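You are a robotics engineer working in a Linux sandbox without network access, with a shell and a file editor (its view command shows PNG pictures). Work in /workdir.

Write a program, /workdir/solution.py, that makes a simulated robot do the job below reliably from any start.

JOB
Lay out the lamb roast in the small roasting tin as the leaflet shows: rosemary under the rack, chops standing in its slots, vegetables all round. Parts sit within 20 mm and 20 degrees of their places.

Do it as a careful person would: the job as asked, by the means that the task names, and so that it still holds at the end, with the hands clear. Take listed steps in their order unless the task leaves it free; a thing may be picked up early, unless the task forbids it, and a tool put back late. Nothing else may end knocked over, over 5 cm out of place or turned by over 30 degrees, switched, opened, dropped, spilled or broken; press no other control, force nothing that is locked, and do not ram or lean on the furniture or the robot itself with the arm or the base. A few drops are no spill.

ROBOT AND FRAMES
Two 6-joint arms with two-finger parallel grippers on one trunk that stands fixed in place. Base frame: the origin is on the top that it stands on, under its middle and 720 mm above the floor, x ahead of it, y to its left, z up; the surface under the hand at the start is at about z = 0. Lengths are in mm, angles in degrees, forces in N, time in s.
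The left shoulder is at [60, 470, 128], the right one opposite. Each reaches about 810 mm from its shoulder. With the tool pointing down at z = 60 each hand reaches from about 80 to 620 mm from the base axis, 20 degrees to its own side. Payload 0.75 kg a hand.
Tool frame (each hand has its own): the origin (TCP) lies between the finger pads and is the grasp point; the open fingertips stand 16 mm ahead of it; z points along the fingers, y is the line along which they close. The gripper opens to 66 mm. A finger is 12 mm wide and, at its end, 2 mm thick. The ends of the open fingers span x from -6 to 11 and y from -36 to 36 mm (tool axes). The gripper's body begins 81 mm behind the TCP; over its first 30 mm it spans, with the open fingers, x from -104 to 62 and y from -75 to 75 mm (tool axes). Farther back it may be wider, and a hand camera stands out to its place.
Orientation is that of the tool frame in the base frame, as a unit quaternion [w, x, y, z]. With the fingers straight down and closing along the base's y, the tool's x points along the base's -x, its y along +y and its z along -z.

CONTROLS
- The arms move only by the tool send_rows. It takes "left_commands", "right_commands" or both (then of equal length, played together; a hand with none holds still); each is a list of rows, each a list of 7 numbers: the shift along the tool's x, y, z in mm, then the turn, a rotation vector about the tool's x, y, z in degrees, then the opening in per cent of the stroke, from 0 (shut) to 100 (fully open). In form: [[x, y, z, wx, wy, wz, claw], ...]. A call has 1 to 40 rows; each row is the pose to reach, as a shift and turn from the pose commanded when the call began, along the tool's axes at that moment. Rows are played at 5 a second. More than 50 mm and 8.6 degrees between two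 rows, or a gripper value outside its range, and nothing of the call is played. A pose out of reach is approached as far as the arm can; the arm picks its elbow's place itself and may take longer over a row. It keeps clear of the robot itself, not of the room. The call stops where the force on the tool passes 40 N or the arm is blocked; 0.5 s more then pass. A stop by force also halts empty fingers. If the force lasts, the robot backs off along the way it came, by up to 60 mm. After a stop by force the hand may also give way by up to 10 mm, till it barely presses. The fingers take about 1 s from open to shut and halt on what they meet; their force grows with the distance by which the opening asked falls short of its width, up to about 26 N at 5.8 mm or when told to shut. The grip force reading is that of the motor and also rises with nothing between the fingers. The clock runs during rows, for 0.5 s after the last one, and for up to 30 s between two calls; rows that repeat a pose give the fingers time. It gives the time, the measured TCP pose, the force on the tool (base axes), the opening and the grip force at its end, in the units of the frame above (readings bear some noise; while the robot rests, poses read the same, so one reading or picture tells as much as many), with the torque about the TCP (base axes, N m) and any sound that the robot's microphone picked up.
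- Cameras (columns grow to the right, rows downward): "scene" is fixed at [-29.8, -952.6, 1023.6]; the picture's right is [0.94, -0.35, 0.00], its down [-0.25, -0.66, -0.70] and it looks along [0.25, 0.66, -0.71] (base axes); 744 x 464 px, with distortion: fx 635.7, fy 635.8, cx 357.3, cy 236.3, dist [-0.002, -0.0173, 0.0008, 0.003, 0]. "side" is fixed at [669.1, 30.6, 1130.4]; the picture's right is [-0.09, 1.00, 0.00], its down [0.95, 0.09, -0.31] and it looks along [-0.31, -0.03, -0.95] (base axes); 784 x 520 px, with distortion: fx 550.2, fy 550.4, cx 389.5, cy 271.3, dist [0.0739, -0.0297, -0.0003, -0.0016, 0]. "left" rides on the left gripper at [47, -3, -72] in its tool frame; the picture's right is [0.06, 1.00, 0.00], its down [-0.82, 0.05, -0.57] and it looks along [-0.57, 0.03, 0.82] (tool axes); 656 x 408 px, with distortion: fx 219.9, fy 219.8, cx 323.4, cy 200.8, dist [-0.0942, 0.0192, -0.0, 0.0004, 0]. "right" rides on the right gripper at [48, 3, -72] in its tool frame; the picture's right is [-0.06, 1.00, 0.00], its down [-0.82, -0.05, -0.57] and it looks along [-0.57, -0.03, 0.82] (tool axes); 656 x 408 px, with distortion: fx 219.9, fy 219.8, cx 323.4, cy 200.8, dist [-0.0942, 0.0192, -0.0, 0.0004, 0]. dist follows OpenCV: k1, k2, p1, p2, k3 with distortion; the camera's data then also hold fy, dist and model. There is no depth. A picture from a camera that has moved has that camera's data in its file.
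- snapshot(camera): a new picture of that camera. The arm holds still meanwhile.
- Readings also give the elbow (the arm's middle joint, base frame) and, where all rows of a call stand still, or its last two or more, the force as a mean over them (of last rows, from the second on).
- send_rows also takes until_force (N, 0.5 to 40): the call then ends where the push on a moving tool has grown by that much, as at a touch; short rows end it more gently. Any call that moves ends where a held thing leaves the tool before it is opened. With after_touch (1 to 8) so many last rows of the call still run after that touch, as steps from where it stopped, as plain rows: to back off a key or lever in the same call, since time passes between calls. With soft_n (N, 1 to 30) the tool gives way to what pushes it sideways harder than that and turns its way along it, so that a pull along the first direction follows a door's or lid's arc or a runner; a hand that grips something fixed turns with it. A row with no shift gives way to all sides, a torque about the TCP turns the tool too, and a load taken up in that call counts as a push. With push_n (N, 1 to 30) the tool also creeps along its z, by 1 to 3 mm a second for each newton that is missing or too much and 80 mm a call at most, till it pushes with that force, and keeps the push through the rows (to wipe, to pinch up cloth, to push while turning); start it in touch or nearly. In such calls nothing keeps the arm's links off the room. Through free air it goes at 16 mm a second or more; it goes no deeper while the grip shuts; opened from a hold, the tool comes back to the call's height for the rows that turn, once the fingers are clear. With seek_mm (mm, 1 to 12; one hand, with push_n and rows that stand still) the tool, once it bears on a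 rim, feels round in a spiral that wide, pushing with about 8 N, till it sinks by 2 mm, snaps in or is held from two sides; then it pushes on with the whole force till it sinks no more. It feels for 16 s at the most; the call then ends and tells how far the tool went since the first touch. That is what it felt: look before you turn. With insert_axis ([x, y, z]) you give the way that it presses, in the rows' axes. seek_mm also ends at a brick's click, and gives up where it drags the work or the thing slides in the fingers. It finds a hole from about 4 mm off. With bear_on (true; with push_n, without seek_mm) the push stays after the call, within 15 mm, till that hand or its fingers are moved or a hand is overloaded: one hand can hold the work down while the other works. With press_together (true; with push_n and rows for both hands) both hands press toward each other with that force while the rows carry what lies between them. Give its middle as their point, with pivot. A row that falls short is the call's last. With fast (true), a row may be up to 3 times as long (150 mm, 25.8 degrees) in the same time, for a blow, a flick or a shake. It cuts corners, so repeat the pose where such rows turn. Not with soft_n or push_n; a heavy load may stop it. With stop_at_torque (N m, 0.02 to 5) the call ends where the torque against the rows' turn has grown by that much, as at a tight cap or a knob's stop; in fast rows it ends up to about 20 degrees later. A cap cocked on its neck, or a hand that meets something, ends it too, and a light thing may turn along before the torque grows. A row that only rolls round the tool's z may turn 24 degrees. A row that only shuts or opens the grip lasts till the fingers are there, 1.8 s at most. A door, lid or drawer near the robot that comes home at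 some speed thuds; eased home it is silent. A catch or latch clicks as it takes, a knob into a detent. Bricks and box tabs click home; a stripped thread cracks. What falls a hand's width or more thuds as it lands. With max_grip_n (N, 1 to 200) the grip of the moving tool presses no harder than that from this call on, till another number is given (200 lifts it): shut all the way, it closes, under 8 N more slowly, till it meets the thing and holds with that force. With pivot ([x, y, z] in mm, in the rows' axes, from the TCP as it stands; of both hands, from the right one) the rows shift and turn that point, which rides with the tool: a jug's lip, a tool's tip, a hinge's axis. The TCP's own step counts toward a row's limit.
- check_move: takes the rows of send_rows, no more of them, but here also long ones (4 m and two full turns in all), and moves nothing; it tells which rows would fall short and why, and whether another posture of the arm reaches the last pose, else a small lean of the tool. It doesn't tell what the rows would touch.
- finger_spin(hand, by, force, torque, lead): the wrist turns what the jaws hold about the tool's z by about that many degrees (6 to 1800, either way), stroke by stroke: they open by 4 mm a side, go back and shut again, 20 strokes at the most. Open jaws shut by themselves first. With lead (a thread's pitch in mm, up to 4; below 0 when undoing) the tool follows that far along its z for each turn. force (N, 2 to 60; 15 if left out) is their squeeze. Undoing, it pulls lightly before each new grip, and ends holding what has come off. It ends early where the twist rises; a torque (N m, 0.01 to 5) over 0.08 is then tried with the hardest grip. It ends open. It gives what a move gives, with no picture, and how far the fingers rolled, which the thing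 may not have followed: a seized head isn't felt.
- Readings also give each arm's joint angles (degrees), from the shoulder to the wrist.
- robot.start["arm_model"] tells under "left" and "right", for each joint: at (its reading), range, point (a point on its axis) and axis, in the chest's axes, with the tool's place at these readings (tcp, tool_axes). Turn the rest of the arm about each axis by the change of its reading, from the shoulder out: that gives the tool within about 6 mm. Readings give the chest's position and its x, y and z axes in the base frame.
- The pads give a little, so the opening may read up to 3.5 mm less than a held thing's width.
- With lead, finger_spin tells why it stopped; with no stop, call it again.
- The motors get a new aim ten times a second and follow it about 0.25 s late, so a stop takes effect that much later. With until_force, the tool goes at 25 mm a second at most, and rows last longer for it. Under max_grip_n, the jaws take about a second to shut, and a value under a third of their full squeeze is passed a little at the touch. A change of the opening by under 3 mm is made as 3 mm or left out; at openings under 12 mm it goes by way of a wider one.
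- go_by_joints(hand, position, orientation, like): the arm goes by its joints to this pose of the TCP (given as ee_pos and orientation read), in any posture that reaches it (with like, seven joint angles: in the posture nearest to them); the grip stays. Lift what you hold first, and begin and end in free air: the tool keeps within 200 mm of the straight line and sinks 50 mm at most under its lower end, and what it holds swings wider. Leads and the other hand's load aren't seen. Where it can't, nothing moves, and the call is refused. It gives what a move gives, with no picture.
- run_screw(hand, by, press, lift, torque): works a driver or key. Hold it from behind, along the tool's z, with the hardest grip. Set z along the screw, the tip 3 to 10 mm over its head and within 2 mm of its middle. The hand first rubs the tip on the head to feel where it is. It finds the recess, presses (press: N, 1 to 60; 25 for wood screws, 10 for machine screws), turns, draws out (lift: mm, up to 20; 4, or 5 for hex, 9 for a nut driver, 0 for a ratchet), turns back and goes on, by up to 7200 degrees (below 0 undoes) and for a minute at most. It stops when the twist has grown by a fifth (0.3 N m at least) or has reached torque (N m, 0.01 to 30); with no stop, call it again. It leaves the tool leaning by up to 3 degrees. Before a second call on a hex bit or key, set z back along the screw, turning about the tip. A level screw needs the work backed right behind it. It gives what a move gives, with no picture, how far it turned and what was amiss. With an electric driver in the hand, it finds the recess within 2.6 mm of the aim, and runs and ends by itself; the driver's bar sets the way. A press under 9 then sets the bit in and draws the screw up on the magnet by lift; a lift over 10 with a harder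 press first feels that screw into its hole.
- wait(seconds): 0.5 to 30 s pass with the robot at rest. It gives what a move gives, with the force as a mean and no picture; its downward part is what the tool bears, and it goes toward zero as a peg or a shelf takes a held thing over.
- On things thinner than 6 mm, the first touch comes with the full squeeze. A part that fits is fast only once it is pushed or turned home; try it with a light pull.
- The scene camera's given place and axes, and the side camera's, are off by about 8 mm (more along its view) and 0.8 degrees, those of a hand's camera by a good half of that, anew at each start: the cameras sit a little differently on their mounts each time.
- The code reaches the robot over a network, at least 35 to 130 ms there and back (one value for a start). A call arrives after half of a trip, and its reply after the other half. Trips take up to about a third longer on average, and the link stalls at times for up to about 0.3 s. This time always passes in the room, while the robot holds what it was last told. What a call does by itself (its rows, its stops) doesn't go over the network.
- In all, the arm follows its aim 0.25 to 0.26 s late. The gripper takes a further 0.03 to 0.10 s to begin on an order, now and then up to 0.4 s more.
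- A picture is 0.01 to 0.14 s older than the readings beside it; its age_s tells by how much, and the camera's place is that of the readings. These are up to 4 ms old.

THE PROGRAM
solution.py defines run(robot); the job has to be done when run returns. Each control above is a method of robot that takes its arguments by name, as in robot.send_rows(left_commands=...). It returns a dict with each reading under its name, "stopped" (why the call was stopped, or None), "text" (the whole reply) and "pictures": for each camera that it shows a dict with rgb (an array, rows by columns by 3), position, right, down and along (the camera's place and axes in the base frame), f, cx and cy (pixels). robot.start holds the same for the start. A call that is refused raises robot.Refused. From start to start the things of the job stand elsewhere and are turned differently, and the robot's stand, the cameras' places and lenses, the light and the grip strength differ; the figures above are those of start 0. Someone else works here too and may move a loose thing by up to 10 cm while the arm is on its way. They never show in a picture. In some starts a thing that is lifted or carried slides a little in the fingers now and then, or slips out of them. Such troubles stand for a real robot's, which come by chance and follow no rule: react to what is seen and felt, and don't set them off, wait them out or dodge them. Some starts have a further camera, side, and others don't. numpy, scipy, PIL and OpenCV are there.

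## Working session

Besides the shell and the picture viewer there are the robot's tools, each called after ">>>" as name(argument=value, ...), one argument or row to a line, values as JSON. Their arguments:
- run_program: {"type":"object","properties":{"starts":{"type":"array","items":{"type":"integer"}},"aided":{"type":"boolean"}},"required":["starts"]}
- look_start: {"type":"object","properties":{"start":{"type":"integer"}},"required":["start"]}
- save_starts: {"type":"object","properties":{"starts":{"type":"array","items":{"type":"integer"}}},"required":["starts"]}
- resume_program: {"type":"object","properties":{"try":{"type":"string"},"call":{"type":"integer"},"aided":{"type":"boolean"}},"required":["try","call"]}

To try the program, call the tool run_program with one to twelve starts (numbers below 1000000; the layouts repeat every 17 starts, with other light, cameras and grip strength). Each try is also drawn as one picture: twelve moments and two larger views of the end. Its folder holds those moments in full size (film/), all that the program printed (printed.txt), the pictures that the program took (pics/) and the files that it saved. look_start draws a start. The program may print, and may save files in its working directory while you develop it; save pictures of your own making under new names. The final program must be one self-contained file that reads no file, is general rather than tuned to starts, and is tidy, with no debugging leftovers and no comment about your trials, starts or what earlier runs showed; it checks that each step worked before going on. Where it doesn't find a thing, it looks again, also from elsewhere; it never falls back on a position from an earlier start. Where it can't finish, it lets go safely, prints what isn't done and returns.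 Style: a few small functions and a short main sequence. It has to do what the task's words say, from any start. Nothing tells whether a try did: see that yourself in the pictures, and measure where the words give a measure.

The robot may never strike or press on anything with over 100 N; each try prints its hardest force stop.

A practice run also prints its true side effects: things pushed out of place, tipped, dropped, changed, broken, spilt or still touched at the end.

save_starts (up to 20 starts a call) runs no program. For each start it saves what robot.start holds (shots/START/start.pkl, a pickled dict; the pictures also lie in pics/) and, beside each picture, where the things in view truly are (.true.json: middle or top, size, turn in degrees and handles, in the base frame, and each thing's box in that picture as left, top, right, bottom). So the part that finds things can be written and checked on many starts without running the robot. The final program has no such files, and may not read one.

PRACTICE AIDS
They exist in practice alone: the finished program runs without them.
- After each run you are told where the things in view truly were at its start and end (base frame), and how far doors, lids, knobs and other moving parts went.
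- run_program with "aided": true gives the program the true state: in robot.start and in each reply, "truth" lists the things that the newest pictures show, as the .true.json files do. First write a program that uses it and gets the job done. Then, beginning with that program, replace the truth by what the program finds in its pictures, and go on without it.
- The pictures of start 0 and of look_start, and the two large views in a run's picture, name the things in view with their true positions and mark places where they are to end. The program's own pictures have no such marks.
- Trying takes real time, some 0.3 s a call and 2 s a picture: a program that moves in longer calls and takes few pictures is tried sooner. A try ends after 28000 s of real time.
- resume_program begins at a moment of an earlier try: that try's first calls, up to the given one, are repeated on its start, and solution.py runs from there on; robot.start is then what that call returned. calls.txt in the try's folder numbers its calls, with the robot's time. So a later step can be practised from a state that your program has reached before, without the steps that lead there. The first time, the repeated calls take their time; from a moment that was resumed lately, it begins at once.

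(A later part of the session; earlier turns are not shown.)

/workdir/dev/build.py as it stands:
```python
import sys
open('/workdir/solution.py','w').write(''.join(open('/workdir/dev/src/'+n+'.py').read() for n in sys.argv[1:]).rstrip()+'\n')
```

```bash
cd /workdir/dev; cat b.sh; wc -l src/*; cat ed.py
```

```text
cd /workdir/dev; python build.py 10_geometry 20_views 30_parts 40_finding 50_planning 60_arm 70_job debug; python -m py_compile ../solution.py
   85 src/10_geometry.py
  149 src/20_views.py
  162 src/30_parts.py
  225 src/40_finding.py
  164 src/50_planning.py
   82 src/60_arm.py
  297 src/70_job.py
    6 src/cache.py
   32 src/debug.py
   39 src/exp1.py
   26 src/exp2.py
   22 src/exp3.py
   30 src/probe_survey.py
 1319 total
def sub(f,a,b,n=1):
    f=[x for x in __import__('glob').glob('/workdir/dev/src/'+f+'*.py')][0]
    s=open(f).read(); assert s.count(a)>=1,(f,a); open(f,'w').write(s.replace(a,b) if n==0 else s.replace(a,b,n))
def block(f,a,b,new):
    f=[x for x in __import__('glob').glob('/workdir/dev/src/'+f+'*.py')][0]
    s=open(f).read();i=s.index(a);j=s.index(b,i) if b else len(s);open(f,'w').write(s[:i]+new+s[j:])
```

```bash
cd /workdir/dev; cat src/00* 2>/dev/null; cat src/10_geometry* src/20_views* src/30_parts*
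```

```text
"""Lay out the lamb roast in the roasting tin as the leaflet shows.

The hand cameras survey the table, which also calibrates the arms. Each part is then found by
its outline, carried to its place and checked there. Lengths are in mm, angles in degrees, and
a pose is a 4 x 4 matrix.
"""
import copy
import itertools
from dataclasses import dataclass, field, replace

import cv2
import numpy as np
from scipy import ndimage
from scipy.spatial import cKDTree
from scipy.spatial.transform import Rotation

# ---------------------------------------------------------------- poses and kinematics

X, Y, Z = range(3)
SHOULDER = {"left": (60, 470, 128), "right": (60, -470, 128)}
MIRROR = {"left": np.array([-1, 1, 1, -1, 1, -1]), "right": np.ones(6)}
UPPER_ARM, FOREARM, HAND = (60, 300), 300, 199.7
LOWEST = np.array([-110, -60, 15, -115, 15, -168])
HIGHEST = np.array([88, 68, 160, 115, 122, 168])


def turn(axis, degrees):
    angle = np.radians(degrees)
    i, j = (axis + 1) % 3, (axis + 2) % 3
    pose = np.tile(np.eye(4), np.shape(angle) + (1, 1))
    pose[..., i, i] = pose[..., j, j] = np.cos(angle)
    pose[..., j, i], pose[..., i, j] = np.sin(angle), -np.sin(angle)
    return pose


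def shift(x=0, y=0, z=0):
    step = np.stack(np.broadcast_arrays(x, y, z), -1)
    pose = np.tile(np.eye(4), step.shape[:-1] + (1, 1))
    pose[..., :3, 3] = step
    return pose


def nudge(step):
    """The poses that shift by step[:3] and turn by the rotation vector step[3:]."""
    pose = shift(*step[..., :3].T)
    pose[..., :3, :3] = Rotation.from_rotvec(step[..., 3:], degrees=True).as_matrix()
    return pose


def step_between(start, end):
    """Shift and rotation vector from one pose to another, in the axes of the first."""
    change = np.linalg.inv(start) @ end
    rotation = Rotation.from_matrix(change[..., :3, :3]).as_rotvec(degrees=True)
    return np.concatenate([change[..., :3, 3], rotation], -1)


def apply(pose, points):
    return points @ np.swapaxes(pose[..., :3, :3], -1, -2) + pose[..., None, :3, 3]


def length(vectors):
    return np.linalg.norm(vectors, axis=-1)


def forward(side, joints):
    """Tool pose for the six joint angles."""
    q = np.moveaxis(joints * MIRROR[side], -1, 0)
    elbow = shift(*SHOULDER[side]) @ turn(Z, q[0]) @ turn(Y, q[1]) @ shift(UPPER_ARM[0], 0, UPPER_ARM[1])
    wrist = elbow @ turn(Y, q[2]) @ shift(z=FOREARM)
    return wrist @ turn(Z, q[3]) @ turn(Y, q[4]) @ turn(Z, q[5]) @ shift(z=HAND)


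def inverse(side, pose):
    """Joint angles for a tool pose; out of reach, the elbow comes out straight, past its limit."""
    x, y, z = np.moveaxis(pose[..., :3, 3] - HAND * pose[..., :3, Z] - SHOULDER[side], -1, 0)
    upper, crook = np.hypot(*UPPER_ARM), np.arctan2(*UPPER_ARM)
    bend = np.arccos(np.clip((x * x + y * y + z * z - upper ** 2 - FOREARM ** 2) / (2 * upper * FOREARM), -1, 1))
    rise = np.arctan2(np.hypot(x, y), z) - np.arctan2(FOREARM * np.sin(bend), upper + FOREARM * np.cos(bend))
    arm = np.degrees([np.arctan2(y, x), rise - crook, bend + crook])
    rest = turn(Y, -arm[1] - arm[2]) @ turn(Z, -arm[0]) @ pose
    wrist = np.degrees([np.arctan2(rest[..., 1, 2], rest[..., 0, 2]), np.arccos(np.clip(rest[..., 2, 2], -1, 1)),
                        np.arctan2(rest[..., 2, 1], -rest[..., 2, 0])])
    return np.stack([*arm, *wrist], -1) * MIRROR[side]


# ---------------------------------------------------------------- pictures and calibration

FINGERS_IN_PICTURE = [[(0, 180), (130, 165), (250, 135), (268, 175), (190, 408), (0, 408)],
                      [(656, 180), (530, 165), (395, 135), (378, 175), (455, 408), (656, 408)]]
CLEAR = cv2.fillPoly(np.ones((408, 656), np.uint8), np.array(FINGERS_IN_PICTURE), 0)
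FINGER_COLOUR = np.array([1.03, 1, 0.97])
LEAFLET = shift(x=590) @ turn(Y, -50)
ARM_SPREAD = [2.5, .5, .5, 4, 2.5, 3.5, 4, 4, 4, .4, .4, .4, 3, 3, 3]
JOINT_PLAY = 0.08


def plane(pose, half_x, half_y, pitch=1.0):
    """A grid of points round a pose, in its x-y plane; columns run along x and rows along y."""
    x, y = np.meshgrid(np.arange(-half_x, half_x + pitch / 2, pitch), np.arange(-half_y, half_y + pitch / 2, pitch))
    return pose[:3, 3] + x[..., None] * pose[:3, X] + y[..., None] * pose[:3, Y]


def lookup(image, pixels):
    return cv2.remap(image, pixels.astype(np.float32), None, cv2.INTER_LINEAR)


def solve(errors, spread, widths):
    """Robust least squares with a prior spread per unknown; errors beyond a width count less."""
    unknowns, unit = np.zeros(len(spread)), np.eye(len(spread))
    for width in widths:
        error = errors(unknowns * spread)
        slope = np.stack([(errors((unknowns + 1e-3 * row) * spread) - error) / 1e-3 for row in unit])
        weight = 1 / (width ** 2 + error ** 2)
        unknowns -= np.linalg.solve(slope * weight @ slope.T + unit, slope @ (weight * error) + unknowns)
    return unknowns * spread


def true_tool(side, joints, flaws):
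    """The tool's pose given an arm's flaws: six joint offsets, the camera's seat, the base's shift."""
    return shift(*flaws[12:]) @ forward(side, joints + flaws[:6])


class View:
    """A hand camera's picture and the pose from which it was taken."""

    def __init__(self, side, joints, picture, flaws):
        self.side, self.joints, self.rgb, self.clear = side, joints, picture["rgb"], CLEAR
        self.focus, self.centre = np.array([picture["f"], picture["fy"]]), np.array([picture["cx"], picture["cy"]])
        self.dist = np.array(picture["dist"], float)
        told = shift(*picture["position"])
        told[:3, :3] = Rotation.from_matrix(np.transpose([picture[k] for k in ("right", "down", "along")])).as_matrix()
        self.seat = np.linalg.inv(forward(side, joints)) @ told
        self.pose = true_tool(side, joints, flaws) @ nudge(flaws[6:12]) @ self.seat

    def project(self, points):
        """Pixels of a 2-d array of points, and how well each is seen (0: not at all)."""
        local = (points - self.pose[:3, 3]) @ self.pose[:3, :3]
        distance = length(local)
        flat = local[..., :2] / np.maximum(local[..., 2], 0.4 * distance)[..., None]
        radius = (flat ** 2).sum(-1, keepdims=True)
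        pixels = flat * (1 + self.dist[0] * radius + self.dist[1] * radius ** 2) * self.focus + self.centre
        seen = (lookup(self.clear, pixels) > 0) & (local[..., 2] > 0.4 * distance)
        steepness = (self.pose[Z, 3] - points[..., Z]) / distance
        return pixels, seen * np.clip(steepness / 0.3 - 1.2, 0, 1) * (300 / distance) ** 2

    def without(self, bodies):
        """The same view, blind where convex bodies (each an array of points) are in the way."""
        view = copy.copy(self)
        view.clear = self.clear.copy()
        for points in bodies:
            pixels = np.clip(self.project(points[None])[0][0], -2000, 2000)
            cv2.fillConvexPoly(view.clear, cv2.convexHull(pixels.astype(np.int32)), 0)
        return view


def white_balance(views):
    """Gains that take a camera's colour cast away, judged by the grey fingers in its pictures."""
    fingers = np.concatenate([view.rgb[CLEAR == 0][::20] + 1.0 for view in views])
    gains = FINGER_COLOUR / np.median(fingers / fingers.mean(1, keepdims=True), 0)
    return gains / gains.max()


def features(view):
    """SIFT features on the table and the leaflet, each seen as from straight above: points, descriptors."""
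    grey = cv2.createCLAHE(2.0, (4, 4)).apply(cv2.cvtColor(view.rgb, cv2.COLOR_RGB2GRAY))
    sift = cv2.SIFT_create(1200, contrastThreshold=0.02, enable_precise_upscale=True)
    points, descriptors = np.zeros((0, 3)), np.zeros((0, 128), np.float32)
    table = shift(330, view.pose[Y, 3], 10)
    for pose, grid in (table, plane(table, 330, 450)), (LEAFLET, plane(LEAFLET @ shift(150, -70), 150, 350)):
        pixels, quality = view.project(grid)
        mask = cv2.erode((quality > 0.1).astype(np.uint8), np.ones((11, 11)))
        keys, found = sift.detectAndCompute(lookup(grey, pixels), mask)
        if keys:
            small = np.array([key.size < 22 for key in keys])
            points = np.r_[points, grid[0, 0] + cv2.KeyPoint_convert(keys)[small] @ pose[:3, :2].T]
            descriptors = np.r_[descriptors, np.sqrt(found / found.sum(1, keepdims=True))[small]]
    return points, descriptors


def match_features(views):
    """Pairs of view numbers, and the two rays (in the cameras' axes) of each feature seen in both."""
    found = [features(view) for view in views]
    pairs, rays = [], []
    for i, j in itertools.combinations(range(len(views)), 2):
        (points_i, codes_i), (points_j, codes_j) = found[i], found[j]
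        if min(len(points_i), len(points_j)) < 8:
            continue
        unlike = np.where(length(points_i[:, None] - points_j) < 110, 2 - 2 * codes_i @ codes_j.T, 2)
        best, (first, second) = unlike.argmin(1), np.partition(unlike, 1, 1)[:, :2].T
        good = (first < np.minimum(0.6 * second, 0.22)) & (unlike.argmin(0)[best] == np.arange(len(best)))
        ends = np.stack([points_i[good], points_j[best[good]]], 1)
        move = ends[:, 0] - ends[:, 1]
        ends = ends[(length(move[:, None] - move) < 20).sum(1) >= 4][:150]
        pairs += [(i, j)] * len(ends)
        rays.append(np.stack([apply(np.linalg.inv(views[k].pose), ends[:, n]) for n, k in enumerate((i, j))], 1))
    rays = np.concatenate(rays)
    return np.array(pairs), rays / length(rays)[..., None]


def cross_rays(poses, pairs, rays):
    """Where each pair of rays comes closest, and by how many pixels it misses."""
    origin, way = poses[pairs][..., :3, 3], np.einsum("npij,npj->npi", poses[pairs][..., :3, :3], rays)
    base, normal = origin[:, 1] - origin[:, 0], np.cross(way[:, 0], way[:, 1])
    leverage = np.hypot(length(np.cross(base, way[:, 0])), length(np.cross(base, way[:, 1])))
    depth = (np.cross(base, way[:, 1]) * normal).sum(1) / (normal ** 2).sum(1)
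    return origin[:, 0] + depth[:, None] * way[:, 0], 250 * (base * normal).sum(1) / leverage


def calibrate(views):
    """Find the arms' flaws that make the views agree; corrects the views and returns the flaws."""
    pairs, rays = match_features(views)
    joints, seats = np.array([view.joints for view in views]), np.array([view.seat for view in views])

    def poses(unknowns):
        play = np.resize(unknowns[30:], joints.shape)
        result = np.empty_like(seats)
        for side, flaws in zip(SHOULDER, unknowns[:30].reshape(2, -1)):
            own = np.array([view.side == side for view in views])
            result[own] = true_tool(side, (joints + play)[own], flaws) @ nudge(flaws[6:12]) @ seats[own]
        return result

    def errors(unknowns):
        points, misses = cross_rays(poses(unknowns), pairs, rays)
        return misses

    rough = solve(errors, np.tile(ARM_SPREAD, 2), np.geomspace(20, 1, 12))
    spread = np.r_[np.tile(ARM_SPREAD, 2), np.full(joints.size, JOINT_PLAY)]
    rough = np.r_[rough, np.zeros(joints.size)]
    unknowns = rough + solve(lambda change: errors(rough + change), spread, [1, .7, .5, .5])
    for view, pose in zip(views, poses(unknowns)):
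        view.pose = pose
    return dict(zip(SHOULDER, unknowns[:30].reshape(2, -1)))


# ---------------------------------------------------------------- the parts' shapes

def line(corners, step=4):
    """Evenly spaced points along a polyline, each with its direction: (n, 2, 3)."""
    corners = np.array(corners, float)
    way = np.r_[0, np.cumsum(length(np.diff(corners, axis=0)))]
    marks = np.linspace(0, way[-1], int(way[-1] / step) + 2)
    ends = np.stack([np.interp(marks, way, axis) for axis in corners.T], -1)
    pieces = np.diff(ends, axis=0)
    return np.stack([ends[:-1] + pieces / 2, pieces / length(pieces)[:, None]], 1)


def ring(half_x, half_y, radius, z, step=4):
    """A level rectangle with rounded corners; a circle where the radius equals the half sizes."""
    angles = np.radians(np.arange(2.5, 366, 5))
    way = np.c_[np.cos(angles), np.sin(angles)]
    return line(np.c_[np.sign(way) * [half_x - radius, half_y - radius] + radius * way, np.full(len(way), z)], step)


def at_x(x, outline, step=4):
    return line([(x, y, z) for y, z in outline], step)


def colouring(inside, outside=np.zeros((0, 3))):
    """Points with a weight each: positive where a part's hue belongs, negative where it does not."""
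    return np.r_[np.c_[inside, np.full(len(inside), 1 / len(inside))],
                 np.c_[outside, np.full(len(outside), -1 / max(1, len(outside)))]]


def grasps_at(spot, depth, ways, leans):
    """Tool poses that have a spot so deep ahead of the TCP: turned about its z, leaning about the closing line."""
    return np.array([spot @ turn(Z, way) @ turn(Y, 180 + angle) @ shift(-2, 0, -depth) for way in ways for angle in leans])


@dataclass(eq=False)
class Kind:
    """A kind of part, in a frame under its middle as it is to stand."""
    name: str
    count: int
    edges: np.ndarray                   # sharp edges and wires, as from line()
    body: np.ndarray                    # points on its surface
    coloured: np.ndarray                # as from colouring()
    hue: tuple                          # its hue and by how much that may differ; None for bare metal
    share: float                        # how much of it shows that hue at the least
    least: float                        # the least belief that counts as having found it
    level: float                        # height of its clearest outline as it lies
    symmetry: int                       # equal turns about z that leave it looking the same
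    convex: bool = False                # known by its silhouette too
    rest: np.ndarray = field(default_factory=shift)                 # how it lies on a flat top
    upright: object = None              # the kind that it becomes when it is stood up
    lookalikes: list = field(default_factory=list)                  # other poses that it is taken for
    grasps: np.ndarray = None           # tool poses on it
    opening: float = 66                 # finger gap to come down with
    width: float = 66                   # the widest finger gap that means a proper hold
    release: float = 66                 # finger gap to let go with
    force: float = 5.5
    play: float = 4                     # by how much it may be turned from what is expected
    hover: float = 35                   # height from which the hand has to come straight down

    @property
    def turns(self):
        return turn(Z, np.arange(self.symmetry) * 360 / self.symmetry)


def tin_kind():
    edges = np.r_[ring(177, 137, 35, 44, 10), ring(167.7, 127.7, 26, 45, 10)]
    walls = [ring(160 + k, 120 + k, 18 + k, z) for k, z in ((0, 4), (2, 14), (4, 24), (6, 34), (8, 44), (17, 44))]
    return Kind("tin", 1, edges, np.concatenate(walls)[:, 0], colouring(edges[:, 0]), None, 0.1, 0.45, 45, 2, play=1)


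def rack_kind():
    arch = [(-38, 22), (-38, 50), (-32, 56), (32, 56), (38, 50), (38, 22)]
    wires = [at_x(x, wire, 6) for x in np.linspace(-77.5, 77.5, 6)
             for wire in (arch, [(-38, 39), (38, 39)], [(-38, 20), (38, 20)])]
    wires = np.concatenate(wires + [line([(-77.5, y, 22), (77.5, y, 22)], 6) for y in (-38, -17, 0, 17, 38)])
    return Kind("rack", 1, wires, wires[:, 0], colouring(wires[::3, 0]), None, 0.5, 0.21, 21, 2,
                lookalikes=[shift(x, y) for x, y in ((31, 0), (-31, 0), (15, 0), (-15, 0), (0, 19), (0, -19))],
                grasps=grasps_at(shift(z=48), 0, [90], range(-45, 46, 5)), opening=50, width=40, release=44, force=20, play=1.5)


def chop_kinds():
    """A chop lying on either face, and one standing on its foot: they look different and are taken differently."""
    meat = [(-15, 62), (-18, 68), (-24, 53), (-28, 33), (-27, 5), (-23, 0), (22, 0), (27, 2), (28, 9), (23, 11),
            (20, 27), (13, 37), (-2, 48), (-11, 58)]
    fat = [(29, 9), (28, 23), (21, 36), (7, 48), (-3, 58), (-13, 69)]
    bone = np.array([(-19, 68), (-16, 83), (-11, 98), (-6, 108), (-3, 115)])
    edgewise, flatwise = [at_x(0, bone + offset) for offset in ((-4.3, 1.3), (4.3, -1.3))], [at_x(x, bone) for x in (-4.6, 4.6)]
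    tip = ring(5, 5, 5, 116, 1.5) + [[0, -3, 0], [0, 0, 0]]
    body = np.concatenate([at_x(x, meat[1:8] + fat) for x in (-11, -4, 4, 11)] + edgewise + flatwise)[:, 0]
    foot, strip, back = (np.concatenate([line([(side * min(10.7, 15.5 - z / 8), y, z) for y, z in wire]) for side in (-1, 1)])
                         for wire in (meat[1:9], fat, fat[2:]))
    top = np.concatenate(flatwise + edgewise + [tip])
    edges = np.r_[top, strip, strip, foot, line([(-9, 29, 18), (9, 29, 18)], 2)]
    standing = Kind("chop", 5, edges, body, colouring(edges[:, 0]), None, 0.1, 0.25, 45, 1, opening=40, width=14, release=18, force=20, play=8,
                    hover=65, grasps=grasps_at(shift(0, -11, 98), 2, (90, 270), range(-50, 51, 10)))
    racked = replace(standing, edges=np.r_[top, back, back])
    red = [(-20, 50), (-22, 6), (18, 6), (13, 26), (-12, 45), (-8, 15), (5, 18)]
    lying = [Kind("chop", 5, np.concatenate([at_x(11 * up, meat), at_x(11 * up, fat)] + edgewise), body,
                  colouring(at_x(11 * up, red, 8)[:, 0]), (355, 14), 0.6, 0.36, 22, 1, upright=standing,
                  rest=shift(58 * up, 0, 11) @ turn(Y, -90 * up), lookalikes=[shift(z=20) @ turn(Y, 22 * up) @ shift(z=-20), turn(Z, 22), turn(Z, -22)],
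                  opening=34, width=14, release=30, force=20,
                  grasps=grasps_at(shift(0, -11, 98) @ turn(X, -20), 7, (0, 180), range(-130, 131, 10))) for up in (-1, 1)]
    return standing, racked, *lying


def sprig_kind():
    stalk = line([(-55, 4, 4), (-35, -1, 4), (-5, -6, 4), (25, -2, 4), (52, 6, 4)])
    stem, leafy = stalk[:4], stalk[5:]
    needles = [np.stack([leafy[:, 0] + [0, 5 * side, 1], leafy[:, 1] @ turn(Z, -15 * side)[:3, :3]], 1)
               for side in (-1, 1)]
    green, body, round_it = (np.concatenate([leafy[:, 0] + [0, y, z] for y in (-width, width)])
                             for width, z in ((3.5, 1), (8, 4), (16, 0)))
    plain = np.concatenate([round_it] + [stem[:2, 0], [(60, 8, 4), (63, 9, 4)]] * 4)
    over, back = shift(0, -6, 9) @ turn(X, 180), shift(17, -6) @ turn(Z, 180)
    return Kind("sprig", 2, np.concatenate([stem] * 3 + needles), np.r_[stalk[:, 0] * [1, 1, 0], body], colouring(green, plain),
                (80, 30), 1, 0.1, 5, 1, lookalikes=[over, back, back @ over],
                opening=44, width=26, release=32, force=4, hover=25,
                grasps=np.concatenate([grasps_at(shift(x, 0, 1), 16, (0, 180), range(-50, 51, 5)) for x in (0, -20, 22)]))


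def vegetable_kind(name, count, hue, share, rings, inner=None):
    """A round piece from its rings, bottom to top; or a hollow one with an inner rim."""
    body, top = np.concatenate(rings)[:, 0], rings[-1]
    height = top[0, 0, Z]
    tilts = [shift(z=height / 2) @ turn(Z, way) @ turn(Y, 40) @ turn(Z, -way) @ shift(z=-height / 2)
             for way in range(0, 360, 72)]
    symmetry = 24 if inner is None else 4
    grasps = grasps_at(shift(z=height / 2 + 2), 7, [0] if inner is None else [0, 45], range(-45, 46, 5))
    edges, coloured = (top, body[::3] * [.92, .92, 1]) if inner is None else (np.r_[top, inner], top[:, 0] * [.88, .88, 1])
    return Kind(name, count, edges, body, colouring(coloured), hue, share, 0.48, height, symmetry, True,
                lookalikes=tilts, grasps=grasps, opening=64, width=55, release=57)


def circles(*profile):
    return [ring(radius, radius, radius, z, 6) for radius, z in profile]


TIN, RACK, SPRIG = tin_kind(), rack_kind(), sprig_kind()
STANDING_CHOP, RACKED_CHOP, CHOP, TURNED_CHOP = chop_kinds()
POTATO = vegetable_kind("potato", 4, (58, 18), 0.15, circles((20, 0), (22.3, 5), (23, 12), (22.3, 19), (20, 24)))
TOMATO = vegetable_kind("tomato", 4, (14, 13), 0.3, circles((12, 0), (18, 4), (22, 10), (23.5, 18), (24, 28)))
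ONION = vegetable_kind("onion", 2, (325, 20), 0.3, circles((22, 0), (24, 8), (24, 15), (24, 22)))
PEPPER = vegetable_kind("pepper", 2, (72, 18), 0.5, [ring(23.3, 23.3, 16.5, z, 5) for z in (0, 7, 14, 20)],
                        ring(18, 18, 11, 20, 5))
KINDS = TIN, CHOP, TURNED_CHOP, PEPPER, ONION, TOMATO, POTATO, SPRIG, RACK


@dataclass(eq=False)
class Part:
    kind: Kind
    pose: np.ndarray
    belief: float = 0

    @property
    def points(self):
        return apply(self.pose, self.kind.body)

    @property
    def middle(self):
        return self.points.mean(0)
```

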